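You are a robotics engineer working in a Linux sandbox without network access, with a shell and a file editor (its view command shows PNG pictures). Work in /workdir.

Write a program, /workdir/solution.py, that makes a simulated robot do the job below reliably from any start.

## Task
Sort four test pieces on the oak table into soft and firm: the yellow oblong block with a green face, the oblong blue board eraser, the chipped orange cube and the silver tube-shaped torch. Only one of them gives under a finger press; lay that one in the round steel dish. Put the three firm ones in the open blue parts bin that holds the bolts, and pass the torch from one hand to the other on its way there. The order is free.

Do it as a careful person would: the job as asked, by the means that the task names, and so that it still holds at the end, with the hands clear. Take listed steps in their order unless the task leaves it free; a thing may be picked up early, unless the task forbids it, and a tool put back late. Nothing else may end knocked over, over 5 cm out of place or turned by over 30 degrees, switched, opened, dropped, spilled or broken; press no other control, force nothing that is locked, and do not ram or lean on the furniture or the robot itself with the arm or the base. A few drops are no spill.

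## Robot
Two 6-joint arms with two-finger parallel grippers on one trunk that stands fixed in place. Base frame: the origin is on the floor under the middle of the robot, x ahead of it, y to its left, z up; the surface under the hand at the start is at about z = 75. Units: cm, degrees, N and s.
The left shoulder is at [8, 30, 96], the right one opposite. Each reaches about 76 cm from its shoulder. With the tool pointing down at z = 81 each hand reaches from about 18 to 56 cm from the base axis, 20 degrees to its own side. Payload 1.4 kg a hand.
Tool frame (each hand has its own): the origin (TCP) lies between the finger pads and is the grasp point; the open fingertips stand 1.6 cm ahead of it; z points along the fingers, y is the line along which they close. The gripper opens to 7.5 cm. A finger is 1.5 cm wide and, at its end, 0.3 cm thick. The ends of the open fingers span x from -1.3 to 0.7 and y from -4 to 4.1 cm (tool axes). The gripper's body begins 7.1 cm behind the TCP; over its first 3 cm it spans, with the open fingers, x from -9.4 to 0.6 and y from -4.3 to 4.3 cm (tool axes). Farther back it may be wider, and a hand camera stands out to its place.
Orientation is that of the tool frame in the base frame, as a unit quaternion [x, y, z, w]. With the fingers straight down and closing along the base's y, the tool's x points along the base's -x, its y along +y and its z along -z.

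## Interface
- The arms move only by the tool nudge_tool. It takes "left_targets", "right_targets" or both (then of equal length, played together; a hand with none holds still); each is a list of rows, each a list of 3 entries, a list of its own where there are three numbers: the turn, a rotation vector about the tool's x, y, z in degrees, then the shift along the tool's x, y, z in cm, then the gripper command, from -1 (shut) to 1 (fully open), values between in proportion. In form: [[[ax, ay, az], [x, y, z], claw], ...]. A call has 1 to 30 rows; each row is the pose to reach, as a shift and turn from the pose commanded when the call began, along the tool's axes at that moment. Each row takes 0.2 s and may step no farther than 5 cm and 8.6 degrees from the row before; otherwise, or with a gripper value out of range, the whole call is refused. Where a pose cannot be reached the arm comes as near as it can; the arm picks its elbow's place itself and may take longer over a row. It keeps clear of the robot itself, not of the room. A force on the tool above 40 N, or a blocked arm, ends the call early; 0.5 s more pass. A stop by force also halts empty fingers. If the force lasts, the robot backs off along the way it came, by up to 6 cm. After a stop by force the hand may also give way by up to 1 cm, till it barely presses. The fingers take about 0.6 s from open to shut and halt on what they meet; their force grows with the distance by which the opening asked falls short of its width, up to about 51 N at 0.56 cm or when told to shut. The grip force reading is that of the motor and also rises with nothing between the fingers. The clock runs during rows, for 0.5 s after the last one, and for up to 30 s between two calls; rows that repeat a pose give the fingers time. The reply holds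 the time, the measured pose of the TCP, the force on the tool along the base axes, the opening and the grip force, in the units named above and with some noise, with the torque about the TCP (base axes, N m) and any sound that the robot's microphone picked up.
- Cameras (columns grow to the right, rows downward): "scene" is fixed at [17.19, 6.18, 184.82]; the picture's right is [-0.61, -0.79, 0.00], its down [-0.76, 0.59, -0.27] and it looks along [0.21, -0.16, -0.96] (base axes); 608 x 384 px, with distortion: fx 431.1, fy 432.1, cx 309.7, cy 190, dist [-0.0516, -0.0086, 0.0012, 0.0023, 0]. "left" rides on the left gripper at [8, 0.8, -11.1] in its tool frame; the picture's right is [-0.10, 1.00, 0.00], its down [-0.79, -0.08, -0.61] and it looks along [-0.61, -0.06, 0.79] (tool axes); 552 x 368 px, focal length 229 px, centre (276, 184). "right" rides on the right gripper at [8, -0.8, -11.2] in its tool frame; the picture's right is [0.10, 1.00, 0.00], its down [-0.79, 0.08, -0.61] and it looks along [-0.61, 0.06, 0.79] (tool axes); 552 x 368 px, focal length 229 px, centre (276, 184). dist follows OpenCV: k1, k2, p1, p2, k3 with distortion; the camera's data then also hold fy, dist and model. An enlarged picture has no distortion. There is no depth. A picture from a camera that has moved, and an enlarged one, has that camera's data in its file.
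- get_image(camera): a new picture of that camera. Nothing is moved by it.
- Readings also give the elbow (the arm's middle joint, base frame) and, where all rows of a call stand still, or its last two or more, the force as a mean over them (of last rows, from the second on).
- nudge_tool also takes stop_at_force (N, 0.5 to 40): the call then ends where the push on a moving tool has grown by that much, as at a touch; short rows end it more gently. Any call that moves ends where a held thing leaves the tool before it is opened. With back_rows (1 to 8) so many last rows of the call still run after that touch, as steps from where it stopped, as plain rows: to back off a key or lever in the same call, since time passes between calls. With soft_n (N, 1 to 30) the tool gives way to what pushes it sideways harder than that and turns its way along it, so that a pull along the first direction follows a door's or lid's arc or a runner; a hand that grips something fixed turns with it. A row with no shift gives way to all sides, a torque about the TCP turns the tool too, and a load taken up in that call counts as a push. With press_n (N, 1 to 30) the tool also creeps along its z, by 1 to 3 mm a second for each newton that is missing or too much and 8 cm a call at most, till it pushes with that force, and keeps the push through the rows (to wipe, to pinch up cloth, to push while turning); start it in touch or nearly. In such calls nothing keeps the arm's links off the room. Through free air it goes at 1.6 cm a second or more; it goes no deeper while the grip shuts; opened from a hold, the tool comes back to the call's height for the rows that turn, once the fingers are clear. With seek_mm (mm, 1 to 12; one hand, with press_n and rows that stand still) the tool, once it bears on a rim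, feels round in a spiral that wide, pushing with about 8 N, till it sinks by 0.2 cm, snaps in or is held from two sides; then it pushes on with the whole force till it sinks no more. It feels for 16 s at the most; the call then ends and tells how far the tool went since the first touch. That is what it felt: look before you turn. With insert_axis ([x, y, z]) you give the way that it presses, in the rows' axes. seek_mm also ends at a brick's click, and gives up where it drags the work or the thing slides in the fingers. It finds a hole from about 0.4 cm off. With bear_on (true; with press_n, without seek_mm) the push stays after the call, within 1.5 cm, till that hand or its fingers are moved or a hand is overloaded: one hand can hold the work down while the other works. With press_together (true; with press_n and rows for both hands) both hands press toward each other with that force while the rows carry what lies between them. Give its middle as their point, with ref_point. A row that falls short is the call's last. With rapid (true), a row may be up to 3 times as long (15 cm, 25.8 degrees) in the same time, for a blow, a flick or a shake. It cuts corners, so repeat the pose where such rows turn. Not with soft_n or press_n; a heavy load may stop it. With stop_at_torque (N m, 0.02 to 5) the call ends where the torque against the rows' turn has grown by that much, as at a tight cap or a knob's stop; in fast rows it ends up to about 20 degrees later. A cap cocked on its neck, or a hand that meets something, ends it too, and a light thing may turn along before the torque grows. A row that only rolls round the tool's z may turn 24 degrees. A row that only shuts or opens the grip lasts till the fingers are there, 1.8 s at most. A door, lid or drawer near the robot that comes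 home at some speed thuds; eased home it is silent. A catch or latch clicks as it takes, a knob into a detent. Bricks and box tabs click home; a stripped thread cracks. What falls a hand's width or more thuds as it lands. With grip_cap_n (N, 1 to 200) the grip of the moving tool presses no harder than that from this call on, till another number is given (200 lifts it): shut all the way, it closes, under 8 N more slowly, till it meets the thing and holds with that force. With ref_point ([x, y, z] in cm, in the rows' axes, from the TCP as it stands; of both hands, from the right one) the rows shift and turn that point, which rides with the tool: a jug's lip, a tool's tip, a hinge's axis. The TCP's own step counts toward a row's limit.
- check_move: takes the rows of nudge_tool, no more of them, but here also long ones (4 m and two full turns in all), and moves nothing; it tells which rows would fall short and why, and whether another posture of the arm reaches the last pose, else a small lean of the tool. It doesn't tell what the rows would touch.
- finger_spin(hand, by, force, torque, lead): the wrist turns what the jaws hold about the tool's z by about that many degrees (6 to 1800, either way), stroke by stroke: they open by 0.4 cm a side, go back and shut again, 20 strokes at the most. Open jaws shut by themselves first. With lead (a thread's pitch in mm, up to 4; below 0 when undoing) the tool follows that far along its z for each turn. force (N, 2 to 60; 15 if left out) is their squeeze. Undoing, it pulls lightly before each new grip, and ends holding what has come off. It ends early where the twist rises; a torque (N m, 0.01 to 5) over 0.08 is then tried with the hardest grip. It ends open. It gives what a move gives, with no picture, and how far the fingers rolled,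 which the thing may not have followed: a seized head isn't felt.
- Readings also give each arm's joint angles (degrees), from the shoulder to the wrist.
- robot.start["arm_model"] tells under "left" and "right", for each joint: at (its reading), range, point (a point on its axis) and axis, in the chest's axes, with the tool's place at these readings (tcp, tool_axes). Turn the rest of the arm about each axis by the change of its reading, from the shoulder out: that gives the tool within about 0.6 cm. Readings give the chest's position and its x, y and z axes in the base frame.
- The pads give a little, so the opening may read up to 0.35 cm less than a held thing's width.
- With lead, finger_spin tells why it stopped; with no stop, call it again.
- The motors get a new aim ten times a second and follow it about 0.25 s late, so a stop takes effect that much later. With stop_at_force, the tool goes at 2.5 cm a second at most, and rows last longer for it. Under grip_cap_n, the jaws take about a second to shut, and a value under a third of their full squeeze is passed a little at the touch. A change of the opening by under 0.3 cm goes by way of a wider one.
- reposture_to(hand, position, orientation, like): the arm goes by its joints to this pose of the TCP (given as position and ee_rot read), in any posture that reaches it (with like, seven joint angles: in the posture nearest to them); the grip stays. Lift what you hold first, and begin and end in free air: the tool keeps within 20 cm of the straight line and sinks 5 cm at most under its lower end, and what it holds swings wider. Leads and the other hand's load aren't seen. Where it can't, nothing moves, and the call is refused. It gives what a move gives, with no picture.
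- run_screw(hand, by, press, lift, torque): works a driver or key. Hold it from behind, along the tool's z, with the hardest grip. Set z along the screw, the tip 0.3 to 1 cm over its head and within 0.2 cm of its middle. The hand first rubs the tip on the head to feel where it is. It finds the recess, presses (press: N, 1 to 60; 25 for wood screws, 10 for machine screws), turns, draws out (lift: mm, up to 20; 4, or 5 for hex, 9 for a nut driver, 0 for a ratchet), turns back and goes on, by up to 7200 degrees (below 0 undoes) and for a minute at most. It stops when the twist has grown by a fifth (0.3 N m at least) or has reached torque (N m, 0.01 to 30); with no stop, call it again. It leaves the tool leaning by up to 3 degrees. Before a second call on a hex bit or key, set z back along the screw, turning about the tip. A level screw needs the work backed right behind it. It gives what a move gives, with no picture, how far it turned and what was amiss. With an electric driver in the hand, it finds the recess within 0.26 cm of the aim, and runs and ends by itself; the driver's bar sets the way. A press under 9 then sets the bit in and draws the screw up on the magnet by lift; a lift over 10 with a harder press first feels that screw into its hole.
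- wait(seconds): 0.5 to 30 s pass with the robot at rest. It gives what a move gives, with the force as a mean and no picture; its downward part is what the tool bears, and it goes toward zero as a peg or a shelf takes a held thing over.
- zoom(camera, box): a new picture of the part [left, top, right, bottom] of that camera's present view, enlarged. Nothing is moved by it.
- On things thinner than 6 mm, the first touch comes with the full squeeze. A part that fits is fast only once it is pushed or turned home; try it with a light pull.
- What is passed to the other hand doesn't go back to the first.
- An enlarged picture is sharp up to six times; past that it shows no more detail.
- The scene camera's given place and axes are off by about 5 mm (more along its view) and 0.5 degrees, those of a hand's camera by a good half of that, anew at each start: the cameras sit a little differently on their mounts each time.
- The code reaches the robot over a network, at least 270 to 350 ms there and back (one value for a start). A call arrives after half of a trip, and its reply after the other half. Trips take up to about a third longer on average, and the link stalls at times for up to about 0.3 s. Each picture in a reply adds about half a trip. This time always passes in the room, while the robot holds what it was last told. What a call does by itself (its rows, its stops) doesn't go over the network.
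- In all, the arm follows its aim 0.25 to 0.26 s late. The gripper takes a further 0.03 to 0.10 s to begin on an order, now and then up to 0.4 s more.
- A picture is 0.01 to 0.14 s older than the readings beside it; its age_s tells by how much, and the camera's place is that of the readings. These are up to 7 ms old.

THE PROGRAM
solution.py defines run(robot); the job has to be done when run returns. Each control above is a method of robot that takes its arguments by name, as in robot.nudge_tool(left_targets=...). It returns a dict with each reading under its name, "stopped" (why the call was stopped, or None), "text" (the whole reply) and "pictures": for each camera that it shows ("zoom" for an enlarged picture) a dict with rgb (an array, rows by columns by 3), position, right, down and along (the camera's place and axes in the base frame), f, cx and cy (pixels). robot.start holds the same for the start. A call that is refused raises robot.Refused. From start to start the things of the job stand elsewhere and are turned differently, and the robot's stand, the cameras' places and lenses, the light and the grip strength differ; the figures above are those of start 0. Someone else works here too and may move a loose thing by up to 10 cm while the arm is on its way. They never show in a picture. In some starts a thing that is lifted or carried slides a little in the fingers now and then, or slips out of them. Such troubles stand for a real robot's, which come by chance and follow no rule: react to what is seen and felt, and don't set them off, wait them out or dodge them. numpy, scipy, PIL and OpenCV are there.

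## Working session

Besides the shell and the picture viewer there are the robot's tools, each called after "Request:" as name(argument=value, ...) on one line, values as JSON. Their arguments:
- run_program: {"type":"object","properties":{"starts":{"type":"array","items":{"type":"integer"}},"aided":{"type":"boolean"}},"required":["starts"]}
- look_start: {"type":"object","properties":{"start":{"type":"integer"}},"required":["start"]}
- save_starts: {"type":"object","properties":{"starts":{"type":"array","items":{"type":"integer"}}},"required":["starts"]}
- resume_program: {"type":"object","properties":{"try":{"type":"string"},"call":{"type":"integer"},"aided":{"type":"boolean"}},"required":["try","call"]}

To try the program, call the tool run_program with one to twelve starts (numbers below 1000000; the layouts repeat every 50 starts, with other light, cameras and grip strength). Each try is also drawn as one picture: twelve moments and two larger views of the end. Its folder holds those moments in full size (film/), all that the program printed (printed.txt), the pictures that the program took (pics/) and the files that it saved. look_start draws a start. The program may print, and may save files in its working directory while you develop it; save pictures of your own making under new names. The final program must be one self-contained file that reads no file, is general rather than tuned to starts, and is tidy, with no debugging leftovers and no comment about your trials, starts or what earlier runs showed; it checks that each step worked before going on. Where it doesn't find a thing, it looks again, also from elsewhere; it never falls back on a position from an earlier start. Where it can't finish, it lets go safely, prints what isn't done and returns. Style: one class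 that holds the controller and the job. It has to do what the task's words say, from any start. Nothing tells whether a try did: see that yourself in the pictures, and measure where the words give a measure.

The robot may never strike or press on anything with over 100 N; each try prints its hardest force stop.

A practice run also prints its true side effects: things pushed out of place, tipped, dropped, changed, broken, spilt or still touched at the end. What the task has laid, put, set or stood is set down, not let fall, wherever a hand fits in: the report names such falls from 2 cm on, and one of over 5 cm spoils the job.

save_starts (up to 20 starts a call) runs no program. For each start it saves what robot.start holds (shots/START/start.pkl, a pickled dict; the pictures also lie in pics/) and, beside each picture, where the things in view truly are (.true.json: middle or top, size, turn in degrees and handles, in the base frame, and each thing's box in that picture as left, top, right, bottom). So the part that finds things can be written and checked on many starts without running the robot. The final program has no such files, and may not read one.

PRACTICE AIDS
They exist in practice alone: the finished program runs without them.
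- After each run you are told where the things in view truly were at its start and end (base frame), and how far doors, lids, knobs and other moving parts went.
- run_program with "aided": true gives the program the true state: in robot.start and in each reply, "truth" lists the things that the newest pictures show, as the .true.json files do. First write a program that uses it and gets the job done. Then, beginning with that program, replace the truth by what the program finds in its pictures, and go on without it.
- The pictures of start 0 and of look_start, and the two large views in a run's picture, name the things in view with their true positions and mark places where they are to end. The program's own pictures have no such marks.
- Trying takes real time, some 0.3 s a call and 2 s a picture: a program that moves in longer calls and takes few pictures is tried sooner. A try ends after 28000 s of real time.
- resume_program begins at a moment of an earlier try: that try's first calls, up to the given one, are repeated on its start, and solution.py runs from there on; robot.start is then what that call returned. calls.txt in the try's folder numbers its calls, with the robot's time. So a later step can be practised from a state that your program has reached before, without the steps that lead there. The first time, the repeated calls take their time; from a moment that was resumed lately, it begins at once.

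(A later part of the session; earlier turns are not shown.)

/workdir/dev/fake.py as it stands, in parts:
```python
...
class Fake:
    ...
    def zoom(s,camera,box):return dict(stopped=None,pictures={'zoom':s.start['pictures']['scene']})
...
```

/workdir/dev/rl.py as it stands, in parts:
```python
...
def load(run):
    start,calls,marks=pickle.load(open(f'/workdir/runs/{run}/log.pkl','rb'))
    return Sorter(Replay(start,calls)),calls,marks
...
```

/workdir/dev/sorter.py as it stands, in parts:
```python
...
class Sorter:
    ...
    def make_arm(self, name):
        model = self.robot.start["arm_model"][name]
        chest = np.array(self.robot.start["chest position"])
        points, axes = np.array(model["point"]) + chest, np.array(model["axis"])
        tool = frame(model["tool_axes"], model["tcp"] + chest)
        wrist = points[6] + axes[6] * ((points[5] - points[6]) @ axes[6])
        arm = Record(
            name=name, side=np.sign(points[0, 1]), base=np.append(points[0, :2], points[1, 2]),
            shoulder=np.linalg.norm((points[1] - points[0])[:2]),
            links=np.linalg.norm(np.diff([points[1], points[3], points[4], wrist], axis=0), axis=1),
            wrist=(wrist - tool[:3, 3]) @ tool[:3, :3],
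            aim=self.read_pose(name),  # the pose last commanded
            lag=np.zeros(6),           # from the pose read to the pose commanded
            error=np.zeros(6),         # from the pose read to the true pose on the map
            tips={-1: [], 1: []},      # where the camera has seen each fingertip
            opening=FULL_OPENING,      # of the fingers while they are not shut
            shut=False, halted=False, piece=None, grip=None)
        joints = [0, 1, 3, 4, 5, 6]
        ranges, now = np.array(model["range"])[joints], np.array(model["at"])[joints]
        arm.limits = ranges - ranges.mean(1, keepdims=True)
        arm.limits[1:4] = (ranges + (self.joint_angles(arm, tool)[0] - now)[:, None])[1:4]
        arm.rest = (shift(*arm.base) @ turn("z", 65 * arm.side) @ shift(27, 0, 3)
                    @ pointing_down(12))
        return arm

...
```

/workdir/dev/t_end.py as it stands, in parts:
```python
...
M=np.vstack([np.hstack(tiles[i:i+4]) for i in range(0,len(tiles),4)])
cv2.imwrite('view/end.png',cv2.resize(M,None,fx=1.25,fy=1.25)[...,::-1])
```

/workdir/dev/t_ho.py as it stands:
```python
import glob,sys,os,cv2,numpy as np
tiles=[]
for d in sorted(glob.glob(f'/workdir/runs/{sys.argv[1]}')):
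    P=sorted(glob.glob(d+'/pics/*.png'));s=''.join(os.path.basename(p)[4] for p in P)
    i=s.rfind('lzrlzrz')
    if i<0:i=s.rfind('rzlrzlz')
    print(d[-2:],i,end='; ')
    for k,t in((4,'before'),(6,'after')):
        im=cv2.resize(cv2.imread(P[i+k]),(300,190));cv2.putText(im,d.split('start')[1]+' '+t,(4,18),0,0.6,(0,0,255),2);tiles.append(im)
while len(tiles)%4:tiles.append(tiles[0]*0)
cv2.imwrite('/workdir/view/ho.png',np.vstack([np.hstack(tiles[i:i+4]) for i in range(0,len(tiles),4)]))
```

View /workdir/view/s24.png

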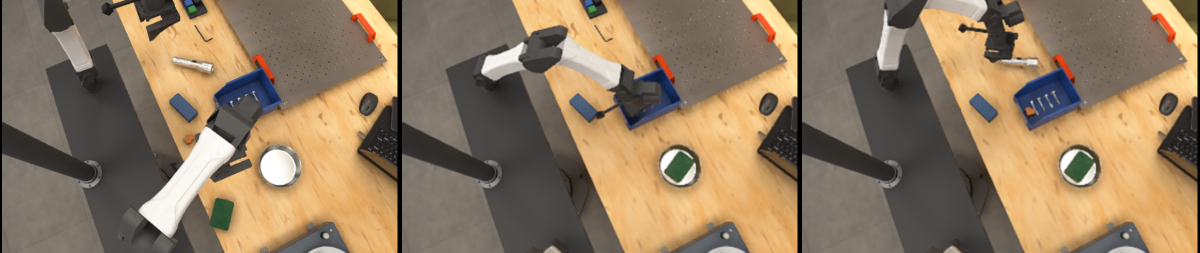

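Request:
run_program(starts=[30,31,32,33,34,35,36,37,38,39], aided=false)

```text
start 30: the program ran to its end; ended at 393 s after 197 calls; force stops 0; side effects: none; picture: runs/019_start30/film.png
truly, at the start (base frame, cm): sponge middle [28.5, -35.2, 76.6]; parts dish top [61.4, -28.0, 76.4], turned -124.0 degrees; torch middle [31.3, 18.8, 77.2], turned -144.0 degrees; blue parts bin top [50.0, -2.0, 75.2], turned -90.0 degrees; board eraser middle [25.5, -1.0, 76.5], turned -154.0 degrees; chipped orange cube middle [21.4, -9.0, 76.5], turned -13.0 degrees; hex key middle [49.5, 34.0, 75.2], turned -86.0 degrees; green practice cube middle [49.3, 44.7, 76.8], turned -88.0 degrees; bolt middle [45.4, -2.0, 76.2], turned -90.0 degrees; blue practice cube middle [49.3, 48.5, 76.8], turned -90.0 degrees; blue parts bin middle [50.0, -2.0, 79.5], turned -90.0 degrees; bolt middle [48.6, -2.0, 76.2], turned -90.0 degrees; turntable power switch middle [30.2, -55.0, 82.3], turned to 0.0 degrees (shut 0.0, open 60.0); cube tray middle [51.2, 48.5, 75.8], turned -90.0 degrees; red practice cube middle [49.3, 52.3, 76.8], turned -92.0 degrees; black practice cube middle [53.1, 48.5, 76.8], turned -89.0 degrees
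truly, at the end (base frame, cm): sponge middle [61.5, -27.9, 78.0]; parts dish top [61.4, -28.0, 76.4], turned -124.0 degrees; torch middle [50.9, 2.8, 76.8], turned 0.0 degrees; blue parts bin top [50.1, -1.7, 75.2], turned -90.0 degrees; board eraser middle [51.6, -3.7, 77.9], turned -1.0 degrees; chipped orange cube middle [43.0, -2.8, 76.8], turned 9.0 degrees; turntable power switch middle [30.2, -55.0, 82.3], turned to 0.0 degrees (shut 0.0, open 60.0); turntable mode switch middle [30.2, -60.5, 82.3], turned to 0.0 degrees (shut 0.0, open 60.0); turntable speed switch middle [30.2, -66.0, 82.3], turned to 0.0 degrees (shut 0.0, open 60.0); turntable reset button middle [30.2, -71.5, 81.7], slid to -0.0 (shut 0.0, open 0.3); turntable start button middle [30.2, -77.0, 81.7], slid to -0.0 (shut 0.0, open 0.3); turntable disc middle [44.5, -66.0, 82.2], turned to 0.0 degrees (shut 0.0, open 360.0); red practice cube middle [49.3, 52.3, 76.8], turned -92.0 degrees; blue practice cube middle [49.3, 48.5, 76.8], turned -90.0 degrees; green practice cube middle [49.3, 44.7, 76.8], turned -88.0 degrees; cube tray middle [51.2, 48.5, 75.8], turned -90.0 degrees
truly, parts that move: turntable power switch turns from 0 (shut) to 60 (open) degrees: 0 at the start, 0 to 0 on the way, 0 at the end; turntable mode switch turns from 0 (shut) to 60 (open) degrees: 0 at the start, 0 to 0 on the way, 0 at the end; turntable speed switch turns from 0 (shut) to 60 (open) degrees: 0 at the start, 0 to 0 on the way, 0 at the end; turntable reset button slides from 0 (shut) to 3 (open) mm: -0 at the start, -0 to -0 on the way, -0 at the end; turntable start button slides from 0 (shut) to 3 (open) mm: -0 at the start, -0 to -0 on the way, -0 at the end; turntable disc turns from 0 (shut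) to 360 (open) degrees: 0 at the start, 0 to 0 on the way, 0 at the end; laptop enter key slides from 0 (shut) to 1 (open) mm: -0 at the start, -0 to -0 on the way, -0 at the end; laptop lid turns from 0 (shut) to 113 (open) degrees: 113.1 at the start, 113.1 to 113.1 on the way, 113.1 at the end
All four pieces are sorted.

start 31: the program ran to its end; ended at 374 s after 191 calls; force stops 0; side effects: none; picture: runs/019_start31/film.png
truly, at the start (base frame, cm): sponge middle [44.3, -22.9, 76.6]; parts dish top [63.9, -29.8, 76.4], turned -106.0 degrees; torch middle [52.1, 25.4, 77.2], turned -8.0 degrees; blue parts bin top [60.0, 3.0, 75.2], turned -90.0 degrees; board eraser middle [39.0, 13.6, 76.5], turned -119.0 degrees; chipped orange cube middle [40.9, -4.4, 76.5], turned 93.0 degrees; hex key middle [59.5, 39.0, 75.2], turned -86.0 degrees; turntable power switch middle [40.2, -50.0, 82.3], turned to 0.0 degrees (shut 0.0, open 60.0); bolt middle [55.4, 3.0, 76.2], turned -90.0 degrees; green practice cube middle [59.3, 49.7, 76.8], turned -88.0 degrees; bolt middle [58.6, 3.0, 76.2], turned -90.0 degrees; blue parts bin middle [60.0, 3.0, 79.5], turned -90.0 degrees
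truly, at the end (base frame, cm): sponge middle [64.2, -29.9, 78.0]; parts dish top [63.9, -29.8, 76.4], turned -106.0 degrees; torch middle [60.3, 7.8, 76.9], turned -5.0 degrees; blue parts bin top [60.0, 3.1, 75.2], turned -90.0 degrees; board eraser middle [61.4, 1.1, 77.9], turned 179.0 degrees; chipped orange cube middle [53.3, 1.6, 76.8], turned 90.0 degrees; turntable power switch middle [40.2, -50.0, 82.3], turned to 0.0 degrees (shut 0.0, open 60.0); turntable mode switch middle [40.2, -55.5, 82.3], turned to 0.0 degrees (shut 0.0, open 60.0); turntable speed switch middle [40.2, -61.0, 82.3], turned to 0.0 degrees (shut 0.0, open 60.0); turntable reset button middle [40.2, -66.5, 81.7], slid to -0.0 (shut 0.0, open 0.3); turntable start button middle [40.2, -72.0, 81.7], slid to -0.0 (shut 0.0, open 0.3); turntable disc middle [54.5, -61.0, 82.2], turned to 0.0 degrees (shut 0.0, open 360.0)
truly, parts that move: turntable power switch turns from 0 (shut) to 60 (open) degrees: 0 at the start, 0 to 0 on the way, 0 at the end; turntable mode switch turns from 0 (shut) to 60 (open) degrees: 0 at the start, 0 to 0 on the way, 0 at the end; turntable speed switch turns from 0 (shut) to 60 (open) degrees: 0 at the start, 0 to 0 on the way, 0 at the end; turntable reset button slides from 0 (shut) to 3 (open) mm: -0 at the start, -0 to -0 on the way, -0 at the end; turntable start button slides from 0 (shut) to 3 (open) mm: -0 at the start, -0 to -0 on the way, -0 at the end; turntable disc turns from 0 (shut) to 360 (open) degrees: 0 at the start, 0 to 0 on the way, 0 at the end; laptop lid turns from 0 (shut) to 113 (open) degrees: 113.1 at the start, 113.1 to 113.1 on the way, 113.1 at the end
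All four pieces are sorted.

start 32: the program ran to its end; ended at 408 s after 214 calls; force stops 0; side effects: none; picture: runs/019_start32/film.png
truly, at the start (base frame, cm): sponge middle [37.1, -30.2, 76.6]; parts dish top [69.3, -25.8, 76.4], turned -176.0 degrees; torch middle [51.7, 23.2, 77.2], turned -30.0 degrees; blue parts bin top [60.0, 3.0, 75.2], turned -90.0 degrees; board eraser middle [36.7, 6.7, 76.5], turned 107.0 degrees; chipped orange cube middle [41.3, -6.0, 76.5], turned -73.0 degrees; bolt middle [55.4, 3.0, 76.2], turned -90.0 degrees; bolt middle [58.6, 3.0, 76.2], turned -90.0 degrees; blue parts bin middle [60.0, 3.0, 79.5], turned -90.0 degrees
truly, at the end (base frame, cm): sponge middle [69.6, -26.0, 78.0]; parts dish top [69.3, -25.8, 76.4], turned -176.0 degrees; torch middle [60.4, 8.3, 76.9], turned -5.0 degrees; blue parts bin top [60.0, 3.6, 75.2], turned -91.0 degrees; board eraser middle [61.8, 1.6, 77.9], turned 178.0 degrees; chipped orange cube middle [53.6, 1.4, 76.8], turned 168.0 degrees; turntable power switch middle [40.2, -50.0, 82.3], turned to 0.0 degrees (shut 0.0, open 60.0); turntable mode switch middle [40.2, -55.5, 82.3], turned to 0.0 degrees (shut 0.0, open 60.0); turntable speed switch middle [40.2, -61.0, 82.3], turned to 0.0 degrees (shut 0.0, open 60.0); turntable reset button middle [40.2, -66.5, 81.7], slid to -0.0 (shut 0.0, open 0.3); turntable start button middle [40.2, -72.0, 81.7], slid to -0.0 (shut 0.0, open 0.3); turntable disc middle [54.5, -61.0, 82.2], turned to 0.0 degrees (shut 0.0, open 360.0)
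truly, parts that move: turntable mode switch turns from 0 (shut) to 60 (open) degrees: 0 at the start, 0 to 0 on the way, 0 at the end; turntable power switch turns from 0 (shut) to 60 (open) degrees: 0 at the start, 0 to 0 on the way, 0 at the end; turntable speed switch turns from 0 (shut) to 60 (open) degrees: 0 at the start, 0 to 0 on the way, 0 at the end; turntable reset button slides from 0 (shut) to 3 (open) mm: -0 at the start, -0 to -0 on the way, -0 at the end; turntable start button slides from 0 (shut) to 3 (open) mm: -0 at the start, -0 to -0 on the way, -0 at the end; turntable disc turns from 0 (shut) to 360 (open) degrees: 0 at the start, 0 to 0 on the way, 0 at the end; top pedestal drawer slides from 0 (shut) to 455 (open) mm: 0 at the start, 0 to 0 on the way, 0 at the end; laptop lid turns from 0 (shut) to 113 (open) degrees: 113.1 at the start, 113.1 to 113.1 on the way, 113.1 at the end
All four pieces are sorted.

start 33: the program ran to its end; ended at 378 s after 192 calls; force stops 0; side effects: none; picture: runs/019_start33/film.png
truly, at the start (base frame, cm): sponge middle [36.4, -7.0, 76.6]; parts dish top [59.5, -26.8, 76.4], turned -103.0 degrees; torch middle [40.9, 29.3, 77.2], turned 111.0 degrees; blue parts bin top [55.0, 3.0, 75.2], turned -90.0 degrees; board eraser middle [32.2, 7.0, 76.5], turned -85.0 degrees; chipped orange cube middle [27.7, -8.4, 76.5], turned -180.0 degrees; bolt middle [50.4, 3.0, 76.2], turned -90.0 degrees; bolt middle [53.6, 3.0, 76.2], turned -90.0 degrees; blue parts bin middle [55.0, 3.0, 79.5], turned -90.0 degrees; bolt middle [56.8, 3.0, 76.2], turned -90.0 degrees; bolt middle [60.0, 3.0, 76.2], turned -90.0 degrees
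truly, at the end (base frame, cm): sponge middle [59.9, -27.1, 78.0]; parts dish top [59.5, -26.8, 76.4], turned -103.0 degrees; torch middle [55.1, 8.1, 76.9], turned -3.0 degrees; blue parts bin top [55.1, 3.3, 75.2], turned -90.0 degrees; board eraser middle [56.8, 2.3, 78.1], turned 3.0 degrees; chipped orange cube middle [48.9, 1.9, 76.8], turned -91.0 degrees; turntable mode switch middle [35.2, -55.5, 82.3], turned to 0.0 degrees (shut 0.0, open 60.0); turntable power switch middle [35.2, -50.0, 82.3], turned to 0.0 degrees (shut 0.0, open 60.0); turntable speed switch middle [35.2, -61.0, 82.3], turned to 0.0 degrees (shut 0.0, open 60.0); turntable reset button middle [35.2, -66.5, 81.7], slid to -0.0 (shut 0.0, open 0.3); turntable start button middle [35.2, -72.0, 81.7], slid to -0.0 (shut 0.0, open 0.3); turntable disc middle [49.5, -61.0, 82.2], turned to 0.0 degrees (shut 0.0, open 360.0)
truly, parts that move: turntable mode switch turns from 0 (shut) to 60 (open) degrees: 0 at the start, 0 to 0 on the way, 0 at the end; turntable power switch turns from 0 (shut) to 60 (open) degrees: 0 at the start, 0 to 0 on the way, 0 at the end; turntable speed switch turns from 0 (shut) to 60 (open) degrees: 0 at the start, 0 to 0 on the way, 0 at the end; turntable reset button slides from 0 (shut) to 3 (open) mm: -0 at the start, -0 to -0 on the way, -0 at the end; turntable start button slides from 0 (shut) to 3 (open) mm: -0 at the start, -0 to -0 on the way, -0 at the end; turntable disc turns from 0 (shut) to 360 (open) degrees: 0 at the start, 0 to 0 on the way, 0 at the end; laptop power key slides from 0 (shut) to 1 (open) mm: -0 at the start, -0 to -0 on the way, -0 at the end; laptop lid turns from 0 (shut) to 113 (open) degrees: 113.1 at the start, 113.1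 to 113.1 on the way, 113.1 at the end
All four pieces are sorted.

start 34: the program ran to its end; ended at 375 s after 196 calls; force stops 0; side effects: none; picture: runs/019_start34/film.png
truly, at the start (base frame, cm): sponge middle [34.1, -9.1, 76.6]; parts dish top [56.6, -28.8, 76.4], turned 155.0 degrees; torch middle [37.1, 26.9, 77.2], turned -175.0 degrees; blue parts bin top [55.0, 3.0, 75.2], turned -90.0 degrees; board eraser middle [33.2, 14.3, 76.5], turned 88.0 degrees; chipped orange cube middle [38.9, 1.0, 76.5], turned 9.0 degrees; steel parts dish middle [56.6, -28.8, 77.1], turned 155.0 degrees; turntable power switch middle [35.2, -50.0, 82.3], turned to 0.0 degrees (shut 0.0, open 60.0); turntable mode switch middle [35.2, -55.5, 82.3], turned to 0.0 degrees (shut 0.0, open 60.0); turntable speed switch middle [35.2, -61.0, 82.3], turned to 0.0 degrees (shut 0.0, open 60.0); turntable disc middle [49.5, -61.0, 82.2], turned to 0.0 degrees (shut 0.0, open 360.0); bolt middle [50.4, 3.0, 76.2], turned -90.0 degrees; turntable reset button middle [35.2, -66.5, 81.7], slid to -0.0 (shut 0.0, open 0.3); blue parts bin middle [55.0, 3.0, 79.5], turned -90.0 degrees; bolt middle [53.6, 3.0, 76.2], turned -90.0 degrees; bolt middle [56.8, 3.0, 76.2], turned -90.0 degrees
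truly, at the end (base frame, cm): sponge middle [57.0, -29.2, 78.0]; parts dish top [56.6, -28.8, 76.4], turned 155.0 degrees; torch middle [55.7, 8.3, 76.9], turned -4.0 degrees; blue parts bin top [55.1, 3.4, 75.2], turned -90.0 degrees; board eraser middle [56.6, 2.3, 77.9], turned -180.0 degrees; chipped orange cube middle [48.8, 2.0, 76.8], turned 89.0 degrees; turntable mode switch middle [35.2, -55.5, 82.3], turned to 0.0 degrees (shut 0.0, open 60.0); turntable power switch middle [35.2, -50.0, 82.3], turned to 0.0 degrees (shut 0.0, open 60.0); turntable speed switch middle [35.2, -61.0, 82.3], turned to 0.0 degrees (shut 0.0, open 60.0); turntable reset button middle [35.2, -66.5, 81.7], slid to -0.0 (shut 0.0, open 0.3); turntable start button middle [35.2, -72.0, 81.7], slid to -0.0 (shut 0.0, open 0.3); turntable disc middle [49.5, -61.0, 82.2], turned to 0.0 degrees (shut 0.0, open 360.0)
truly, parts that move: turntable power switch turns from 0 (shut) to 60 (open) degrees: 0 at the start, 0 to 0 on the way, 0 at the end; turntable mode switch turns from 0 (shut) to 60 (open) degrees: 0 at the start, 0 to 0 on the way, 0 at the end; turntable speed switch turns from 0 (shut) to 60 (open) degrees: 0 at the start, 0 to 0 on the way, 0 at the end; turntable disc turns from 0 (shut) to 360 (open) degrees: 0 at the start, 0 to 0 on the way, 0 at the end; turntable reset button slides from 0 (shut) to 3 (open) mm: -0 at the start, -0 to -0 on the way, -0 at the end; turntable start button slides from 0 (shut) to 3 (open) mm: -0 at the start, -0 to -0 on the way, -0 at the end; laptop power key slides from 0 (shut) to 1 (open) mm: -0 at the start, -0 to -0 on the way, -0 at the end
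All four pieces are sorted.

start 35: the program ran to its end; ended at 400 s after 205 calls; force stops 0; side effects: none; picture: runs/019_start35/film.png
truly, at the start (base frame, cm): sponge middle [31.0, -19.7, 76.6]; parts dish top [53.3, -16.6, 76.4], turned 9.0 degrees; torch middle [42.6, 34.6, 77.2], turned 159.0 degrees; blue parts bin top [55.0, 8.0, 75.2], turned -90.0 degrees; board eraser middle [39.3, 11.2, 76.5], turned 91.0 degrees; chipped orange cube middle [40.8, -9.1, 76.5], turned 90.0 degrees; bolt middle [50.4, 8.0, 76.2], turned -90.0 degrees; bolt middle [53.6, 8.0, 76.2], turned -90.0 degrees; blue parts bin middle [55.0, 8.0, 79.5], turned -90.0 degrees; steel parts dish middle [53.3, -16.6, 77.1], turned 9.0 degrees; turntable power switch middle [35.2, -45.0, 82.3], turned to 0.0 degrees (shut 0.0, open 60.0); bolt middle [56.8, 8.0, 76.2], turned -90.0 degrees; bolt middle [60.0, 8.0, 76.2], turned -90.0 degrees
truly, at the end (base frame, cm): sponge middle [53.2, -16.5, 78.0]; parts dish top [53.3, -16.6, 76.4], turned 9.0 degrees; torch middle [55.5, 12.9, 76.9], turned -4.0 degrees; blue parts bin top [55.1, 8.1, 75.2], turned -89.0 degrees; board eraser middle [56.7, 6.7, 78.0], turned 179.0 degrees; chipped orange cube middle [48.6, 6.9, 76.8], turned 179.0 degrees; turntable speed switch middle [35.2, -56.0, 82.3], turned to 0.0 degrees (shut 0.0, open 60.0); turntable mode switch middle [35.2, -50.5, 82.3], turned to 0.0 degrees (shut 0.0, open 60.0); turntable power switch middle [35.2, -45.0, 82.3], turned to 0.0 degrees (shut 0.0, open 60.0); turntable reset button middle [35.2, -61.5, 81.7], slid to -0.0 (shut 0.0, open 0.3); turntable start button middle [35.2, -67.0, 81.7], slid to -0.0 (shut 0.0, open 0.3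); turntable disc middle [49.5, -56.0, 82.2], turned to 0.0 degrees (shut 0.0, open 360.0); green practice cube middle [54.3, 54.7, 76.8], turned -88.0 degrees; blue practice cube middle [54.3, 58.5, 76.8], turned -90.0 degrees; red practice cube middle [54.3, 62.3, 76.8], turned -92.0 degrees; hex key middle [54.5, 44.0, 75.2], turned -86.0 degrees
truly, parts that move: turntable power switch turns from 0 (shut) to 60 (open) degrees: 0 at the start, 0 to 0 on the way, 0 at the end; turntable speed switch turns from 0 (shut) to 60 (open) degrees: 0 at the start, 0 to 0 on the way, 0 at the end; turntable mode switch turns from 0 (shut) to 60 (open) degrees: 0 at the start, 0 to 0 on the way, 0 at the end; turntable reset button slides from 0 (shut) to 3 (open) mm: -0 at the start, -0 to -0 on the way, -0 at the end; turntable start button slides from 0 (shut) to 3 (open) mm: -0 at the start, -0 to -0 on the way, -0 at the end; turntable disc turns from 0 (shut) to 360 (open) degrees: 0 at the start, 0 to 0 on the way, 0 at the end; top pedestal drawer slides from 0 (shut) to 455 (open) mm: 0 at the start, 0 to 0 on the way, 0 at the end
All four pieces are sorted.

start 36: the program ran to its end; ended at 383 s after 199 calls; force stops 0; side effects: none; picture: runs/019_start36/film.png
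truly, at the start (base frame, cm): sponge middle [35.9, -30.5, 76.6]; parts dish top [62.3, -22.2, 76.4], turned -13.0 degrees; torch middle [33.4, 20.8, 77.2], turned -178.0 degrees; blue parts bin top [55.0, 3.0, 75.2], turned -90.0 degrees; board eraser middle [29.7, -0.2, 76.5], turned 176.0 degrees; chipped orange cube middle [31.5, -17.7, 76.5], turned 138.0 degrees; turntable power switch middle [35.2, -50.0, 82.3], turned to 0.0 degrees (shut 0.0, open 60.0); hex key middle [54.5, 39.0, 75.2], turned -86.0 degrees; turntable mode switch middle [35.2, -55.5, 82.3], turned to 0.0 degrees (shut 0.0, open 60.0); steel parts dish middle [62.3, -22.2, 77.1], turned -13.0 degrees; bolt middle [50.4, 3.0, 76.2], turned -90.0 degrees; blue practice cube middle [54.3, 53.5, 76.8], turned -90.0 degrees; turntable speed switch middle [35.2, -61.0, 82.3], turned to 0.0 degrees (shut 0.0, open 60.0); blue parts bin middle [55.0, 3.0, 79.5], turned -90.0 degrees; bolt middle [53.6, 3.0, 76.2], turned -90.0 degrees; cube tray middle [56.2, 53.5, 75.8], turned -90.0 degrees
truly, at the end (base frame, cm): sponge middle [62.6, -22.1, 78.0]; parts dish top [62.3, -22.2, 76.4], turned -13.0 degrees; torch middle [55.0, 7.7, 76.8], turned -3.0 degrees; blue parts bin top [55.0, 3.1, 75.2], turned -90.0 degrees; board eraser middle [56.6, 1.6, 77.9], turned -177.0 degrees; chipped orange cube middle [48.3, 1.6, 76.8], turned 180.0 degrees; turntable mode switch middle [35.2, -55.5, 82.3], turned to 0.0 degrees (shut 0.0, open 60.0); turntable speed switch middle [35.2, -61.0, 82.3], turned to 0.0 degrees (shut 0.0, open 60.0); turntable power switch middle [35.2, -50.0, 82.3], turned to 0.0 degrees (shut 0.0, open 60.0); turntable reset button middle [35.2, -66.5, 81.7], slid to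 -0.0 (shut 0.0, open 0.3); turntable start button middle [35.2, -72.0, 81.7], slid to -0.0 (shut 0.0, open 0.3); turntable disc middle [49.5, -61.0, 82.2], turned to 0.0 degrees (shut 0.0, open 360.0); blue practice cube middle [54.3, 53.5, 76.8], turned -90.0 degrees; green practice cube middle [54.3, 49.7, 76.8], turned -88.0 degrees; red practice cube middle [54.3, 57.3, 76.8], turned -92.0 degrees; cube tray middle [56.2, 53.5, 75.8], turned -90.0 degrees
truly, parts that move: turntable power switch turns from 0 (shut) to 60 (open) degrees: 0 at the start, 0 to 0 on the way, 0 at the end; turntable mode switch turns from 0 (shut) to 60 (open) degrees: 0 at the start, 0 to 0 on the way, 0 at the end; turntable speed switch turns from 0 (shut) to 60 (open) degrees: 0 at the start, 0 to 0 on the way, 0 at the end; turntable reset button slides from 0 (shut) to 3 (open) mm: -0 at the start, -0 to -0 on the way, -0 at the end; turntable start button slides from 0 (shut) to 3 (open) mm: -0 at the start, -0 to -0 on the way, -0 at the end; turntable disc turns from 0 (shut) to 360 (open) degrees: 0 at the start, 0 to 0 on the way, 0 at the end; laptop enter key slides from 0 (shut) to 1 (open) mm: -0 at the start, -0 to -0 on the way, -0 at the end; laptop lid turns from 0 (shut) to 113 (open) degrees: 113.1 at the start, 113.1 to 113.1 on the way, 113.1 at the end
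All four pieces are sorted.

start 37: the program ran to its end; ended at 414 s after 210 calls; force stops 0; side effects: none; picture: runs/019_start37/film.png
truly, at the start (base frame, cm): sponge middle [30.4, -14.8, 76.6]; parts dish top [65.8, -23.8, 76.4], turned -106.0 degrees; torch middle [41.4, 26.8, 77.2], turned 173.0 degrees; blue parts bin top [55.0, 3.0, 75.2], turned -90.0 degrees; board eraser middle [36.0, 13.7, 76.5], turned 135.0 degrees; chipped orange cube middle [40.8, -4.0, 76.5], turned -106.0 degrees; turntable power switch middle [35.2, -50.0, 82.3], turned to 0.0 degrees (shut 0.0, open 60.0); turntable mode switch middle [35.2, -55.5, 82.3], turned to 0.0 degrees (shut 0.0, open 60.0); steel parts dish middle [65.8, -23.8, 77.1], turned -106.0 degrees; turntable speed switch middle [35.2, -61.0, 82.3], turned to 0.0 degrees (shut 0.0, open 60.0); turntable disc middle [49.5, -61.0, 82.2], turned to 0.0 degrees (shut 0.0, open 360.0); bolt middle [50.4, 3.0, 76.2], turned -90.0 degrees; turntable reset button middle [35.2, -66.5, 81.7], slid to -0.0 (shut 0.0, open 0.3); blue parts bin middle [55.0, 3.0, 79.5], turned -90.0 degrees; bolt middle [53.6, 3.0, 76.2], turned -90.0 degrees; bolt middle [56.8, 3.0, 76.2], turned -90.0 degrees
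truly, at the end (base frame, cm): sponge middle [66.3, -23.9, 78.0]; parts dish top [65.8, -23.8, 76.4], turned -106.0 degrees; torch middle [56.0, 7.3, 76.9], turned -1.0 degrees; blue parts bin top [55.1, 3.2, 75.2], turned -90.0 degrees; board eraser middle [56.8, 1.7, 77.9], turned 179.0 degrees; chipped orange cube middle [48.7, 2.1, 76.8], turned -91.0 degrees; turntable power switch middle [35.2, -50.0, 82.3], turned to 0.0 degrees (shut 0.0, open 60.0); turntable mode switch middle [35.2, -55.5, 82.3], turned to 0.0 degrees (shut 0.0, open 60.0); turntable speed switch middle [35.2, -61.0, 82.3], turned to 0.0 degrees (shut 0.0, open 60.0); turntable reset button middle [35.2, -66.5, 81.7], slid to -0.0 (shut 0.0, open 0.3); turntable start button middle [35.2, -72.0, 81.7], slid to -0.0 (shut 0.0, open 0.3); turntable disc middle [49.5, -61.0, 82.2], turned to 0.0 degrees (shut 0.0, open 360.0)
truly, parts that move: turntable power switch turns from 0 (shut) to 60 (open) degrees: 0 at the start, 0 to 0 on the way, 0 at the end; turntable mode switch turns from 0 (shut) to 60 (open) degrees: 0 at the start, 0 to 0 on the way, 0 at the end; turntable speed switch turns from 0 (shut) to 60 (open) degrees: 0 at the start, 0 to 0 on the way, 0 at the end; turntable disc turns from 0 (shut) to 360 (open) degrees: 0 at the start, 0 to 0 on the way, 0 at the end; turntable reset button slides from 0 (shut) to 3 (open) mm: -0 at the start, -0 to -0 on the way, -0 at the end; laptop enter key slides from 0 (shut) to 1 (open) mm: -0 at the start, -0 to -0 on the way, -0 at the end; mouse wheel turns from 0 (shut) to 360 (open) degrees: -0 at the start, -0 to -0 on the way, -0 at the end; laptop lid turns from 0 (shut) to 113 (open) degrees: 113.1 at the start, 113.1 to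 113.1 on the way, 113.1 at the end
Trying again: the cube is not where it was.
All four pieces are sorted.

start 38: the program ran to its end; ended at 404 s after 208 calls; force stops 0; side effects: none; picture: runs/019_start38/film.png
truly, at the start (base frame, cm): sponge middle [32.7, -21.9, 76.6]; parts dish top [58.6, -21.0, 76.4], turned 61.0 degrees; torch middle [34.1, 26.3, 77.2], turned 117.0 degrees; blue parts bin top [50.0, 3.0, 75.2], turned -90.0 degrees; board eraser middle [24.5, 8.3, 76.5], turned 19.0 degrees; chipped orange cube middle [22.4, -0.6, 76.5], turned 170.0 degrees; bolt middle [45.4, 3.0, 76.2], turned -90.0 degrees; bolt middle [48.6, 3.0, 76.2], turned -90.0 degrees; blue parts bin middle [50.0, 3.0, 79.5], turned -90.0 degrees; bolt middle [51.8, 3.0, 76.2], turned -90.0 degrees; bolt middle [55.0, 3.0, 76.2], turned -90.0 degrees; turntable power switch middle [30.2, -50.0, 82.3], turned to 0.0 degrees (shut 0.0, open 60.0); steel parts dish middle [58.6, -21.0, 77.1], turned 61.0 degrees
truly, at the end (base frame, cm): sponge middle [58.9, -21.1, 78.0]; parts dish top [58.6, -21.0, 76.4], turned 61.0 degrees; torch middle [50.8, 8.3, 77.1], turned 0.0 degrees; blue parts bin top [50.2, 3.8, 75.2], turned -90.0 degrees; board eraser middle [51.8, 3.2, 78.2], turned -178.0 degrees; chipped orange cube middle [43.5, 2.9, 76.8], turned 179.0 degrees; turntable power switch middle [30.2, -50.0, 82.3], turned to 0.0 degrees (shut 0.0, open 60.0); turntable mode switch middle [30.2, -55.5, 82.3], turned to 0.0 degrees (shut 0.0, open 60.0); turntable speed switch middle [30.2, -61.0, 82.3], turned to 0.0 degrees (shut 0.0, open 60.0); turntable reset button middle [30.2, -66.5, 81.7], slid to -0.0 (shut 0.0, open 0.3);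 turntable start button middle [30.2, -72.0, 81.7], slid to -0.0 (shut 0.0, open 0.3); turntable disc middle [44.5, -61.0, 82.2], turned to 0.0 degrees (shut 0.0, open 360.0); blue practice cube middle [49.3, 53.5, 76.8], turned -90.0 degrees; red practice cube middle [49.3, 57.3, 76.8], turned -92.0 degrees; green practice cube middle [49.3, 49.7, 76.8], turned -88.0 degrees; cube tray middle [51.2, 53.5, 75.8], turned -90.0 degrees
truly, parts that move: turntable power switch turns from 0 (shut) to 60 (open) degrees: 0 at the start, 0 to 0 on the way, 0 at the end; turntable mode switch turns from 0 (shut) to 60 (open) degrees: 0 at the start, 0 to 0 on the way, 0 at the end; turntable speed switch turns from 0 (shut) to 60 (open) degrees: 0 at the start, 0 to 0 on the way, 0 at the end; turntable reset button slides from 0 (shut) to 3 (open) mm: -0 at the start, -0 to -0 on the way, -0 at the end; turntable start button slides from 0 (shut) to 3 (open) mm: -0 at the start, -0 to -0 on the way, -0 at the end; turntable disc turns from 0 (shut) to 360 (open) degrees: 0 at the start, 0 to 0 on the way, 0 at the end; laptop lid turns from 0 (shut) to 113 (open) degrees: 113.1 at the start, 113.1 to 113.1 on the way, 113.1 at the end; laptop enter key slides from 0 (shut) to 1 (open) mm: -0 at the start, -0 to -0 on the way, -0 at the end
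All four pieces are sorted.

start 39: the program ran to its end; ended at 389 s after 201 calls; force stops 0; side effects: none; picture: runs/019_start39/film.png
truly, at the start (base frame, cm): sponge middle [42.1, -22.9, 76.6]; parts dish top [64.0, -19.8, 76.4], turned 16.0 degrees; torch middle [51.4, 24.3, 77.2], turned -23.0 degrees; blue parts bin top [60.0, 3.0, 75.2], turned -90.0 degrees; board eraser middle [37.6, 8.0, 76.5], turned -141.0 degrees; chipped orange cube middle [35.5, -13.1, 76.5], turned -17.0 degrees; turntable power switch middle [40.2, -50.0, 82.3], turned to 0.0 degrees (shut 0.0, open 60.0); bolt middle [55.4, 3.0, 76.2], turned -90.0 degrees; bolt middle [58.6, 3.0, 76.2], turned -90.0 degrees; blue parts bin middle [60.0, 3.0, 79.5], turned -90.0 degrees; steel parts dish middle [64.0, -19.8, 77.1], turned 16.0 degrees
truly, at the end (base frame, cm): sponge middle [64.5, -19.4, 78.0]; parts dish top [64.0, -19.8, 76.4], turned 16.0 degrees; torch middle [61.3, 8.5, 77.0], turned -9.0 degrees; blue parts bin top [60.1, 4.2, 75.2], turned -93.0 degrees; board eraser middle [58.9, 2.8, 79.0], turned 172.0 degrees; chipped orange cube middle [54.2, 3.0, 76.8], turned -1.0 degrees; turntable mode switch middle [40.2, -55.5, 82.3], turned to 0.0 degrees (shut 0.0, open 60.0); turntable power switch middle [40.2, -50.0, 82.3], turned to 0.0 degrees (shut 0.0, open 60.0); turntable speed switch middle [40.2, -61.0, 82.3], turned to 0.0 degrees (shut 0.0, open 60.0); turntable reset button middle [40.2, -66.5, 81.7], slid to -0.0 (shut 0.0, open 0.3); turntable disc middle [54.5, -61.0, 82.2], turned to 0.0 degrees (shut 0.0, open 360.0)
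truly, parts that move: turntable power switch turns from 0 (shut) to 60 (open) degrees: 0 at the start, 0 to 0 on the way, 0 at the end; turntable mode switch turns from 0 (shut) to 60 (open) degrees: 0 at the start, 0 to 0 on the way, 0 at the end; turntable disc turns from 0 (shut) to 360 (open) degrees: 0 at the start, 0 to 0 on the way, 0 at the end; top pedestal drawer slides from 0 (shut) to 455 (open) mm: 0 at the start, 0 to 0 on the way, 0 at the end; mouse wheel turns from 0 (shut) to 360 (open) degrees: -0 at the start, -0 to -0 on the way, -0 at the end; laptop lid turns from 0 (shut) to 113 (open) degrees: 113.1 at the start, 113.1 to 113.1 on the way, 113.1 at the end; laptop enter key slides from 0 (shut) to 1 (open) mm: -0 at the start, -0 to -0 on the way, -0 at the end; turntable speed switch turns from 0 (shut) to 60 (open) degrees: 0 at the start, 0 to 0 on the way, 0 at the end
All four pieces are sorted.
```

```bash
cd /workdir; python dev/t_ho.py '019*'; python - <<'EOF'
import glob,os,cv2,json,re,numpy as np
bins={30:(50,-2),31:(60,3),32:(60,3),33:(55,3),34:(55,3),35:(55,8),36:(55,3),37:(55,3),38:(50,3),39:(60,4)}
T=[]
for s,(x,y) in bins.items():
    best=None
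    for p in sorted(glob.glob(f'runs/019_start{s}/pics/*zoom.png'))[-4:]:
        c=json.load(open(p[:-3]+'json'));im=cv2.imread(p)
        if 'right' not in c: print(c.keys());raise SystemExit
        d=np.array([x,y,79])-c['position'];u=c['cx']+c['f']*(d@c['right'])/(d@c['along']);v=c['cy']+c['f']*(d@c['down'])/(d@c['along'])
        m=min(u,v,im.shape[1]-u,im.shape[0]-v)
        if best is None or m>best[0]:best=(m,im,u,v,c['f']/(d@c['along']))
    _,im,u,v,k=best;k=240/(30*k)
    t=cv2.warpAffine(im,np.array([[k,0,120-k*u],[0,k,120-k*v]]),(240,240));cv2.putText(t,str(s),(4,18),0,0.6,(0,0,255),2);T.append(t)
cv2.imwrite('view/end.png',np.vstack([np.hstack(T[:5]),np.hstack(T[5:])]))
EOF
```

```text
30 40; 31 38; 32 46; 33 38; 34 38; 35 42; 36 38; 37 45; 38 40; 39 40; 
```

View /workdir/view/end.png

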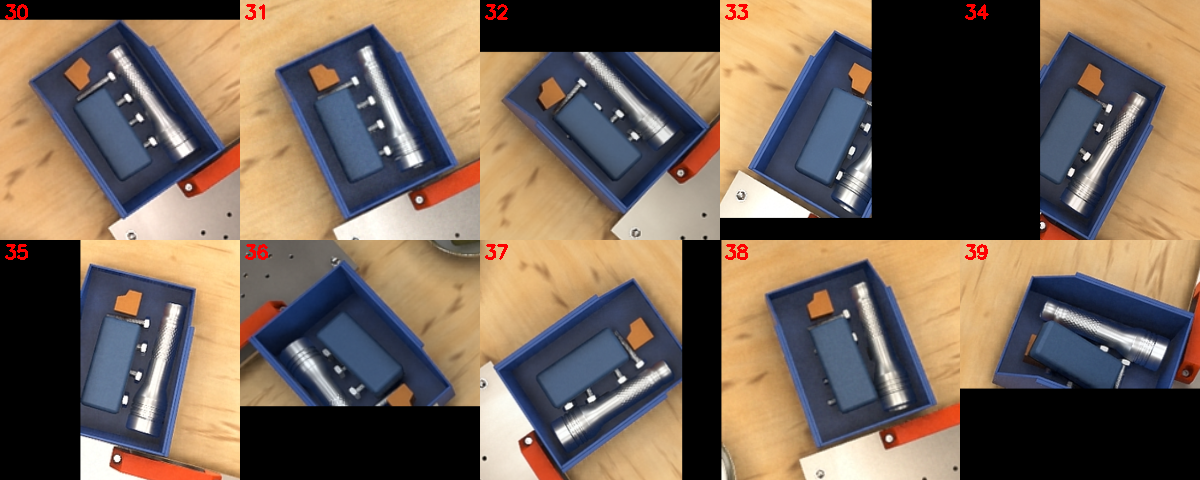

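View /workdir/view/ho.png

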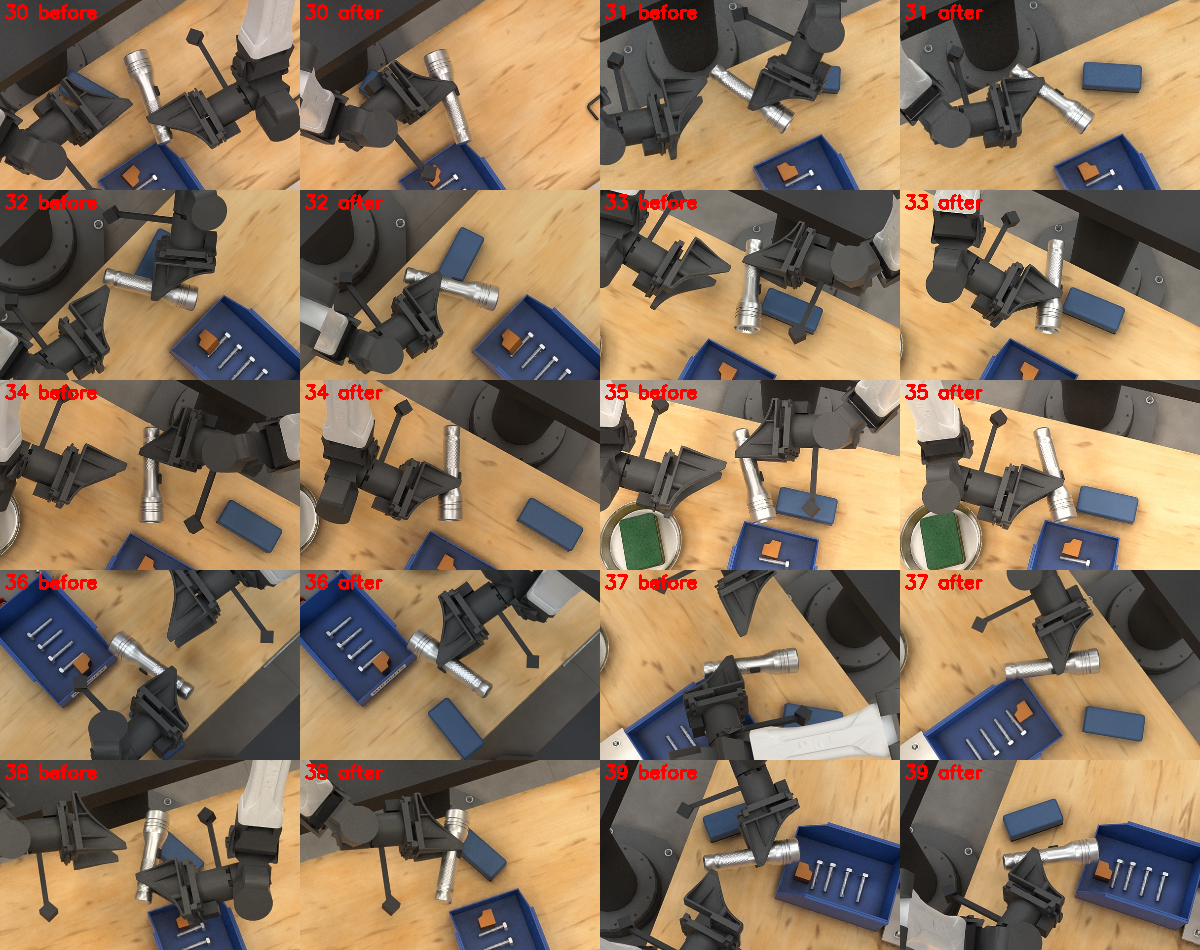

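```bash
cd /workdir; cmp solution.py runs/019_start39/solution.py && cmp solution.py runs/018_start20/solution.py && echo same; grep -c "^class " solution.py; grep -niE "truth|pickle|debug|todo|trial|start [0-9]|/workdir" solution.py
```

```text
same
1
```

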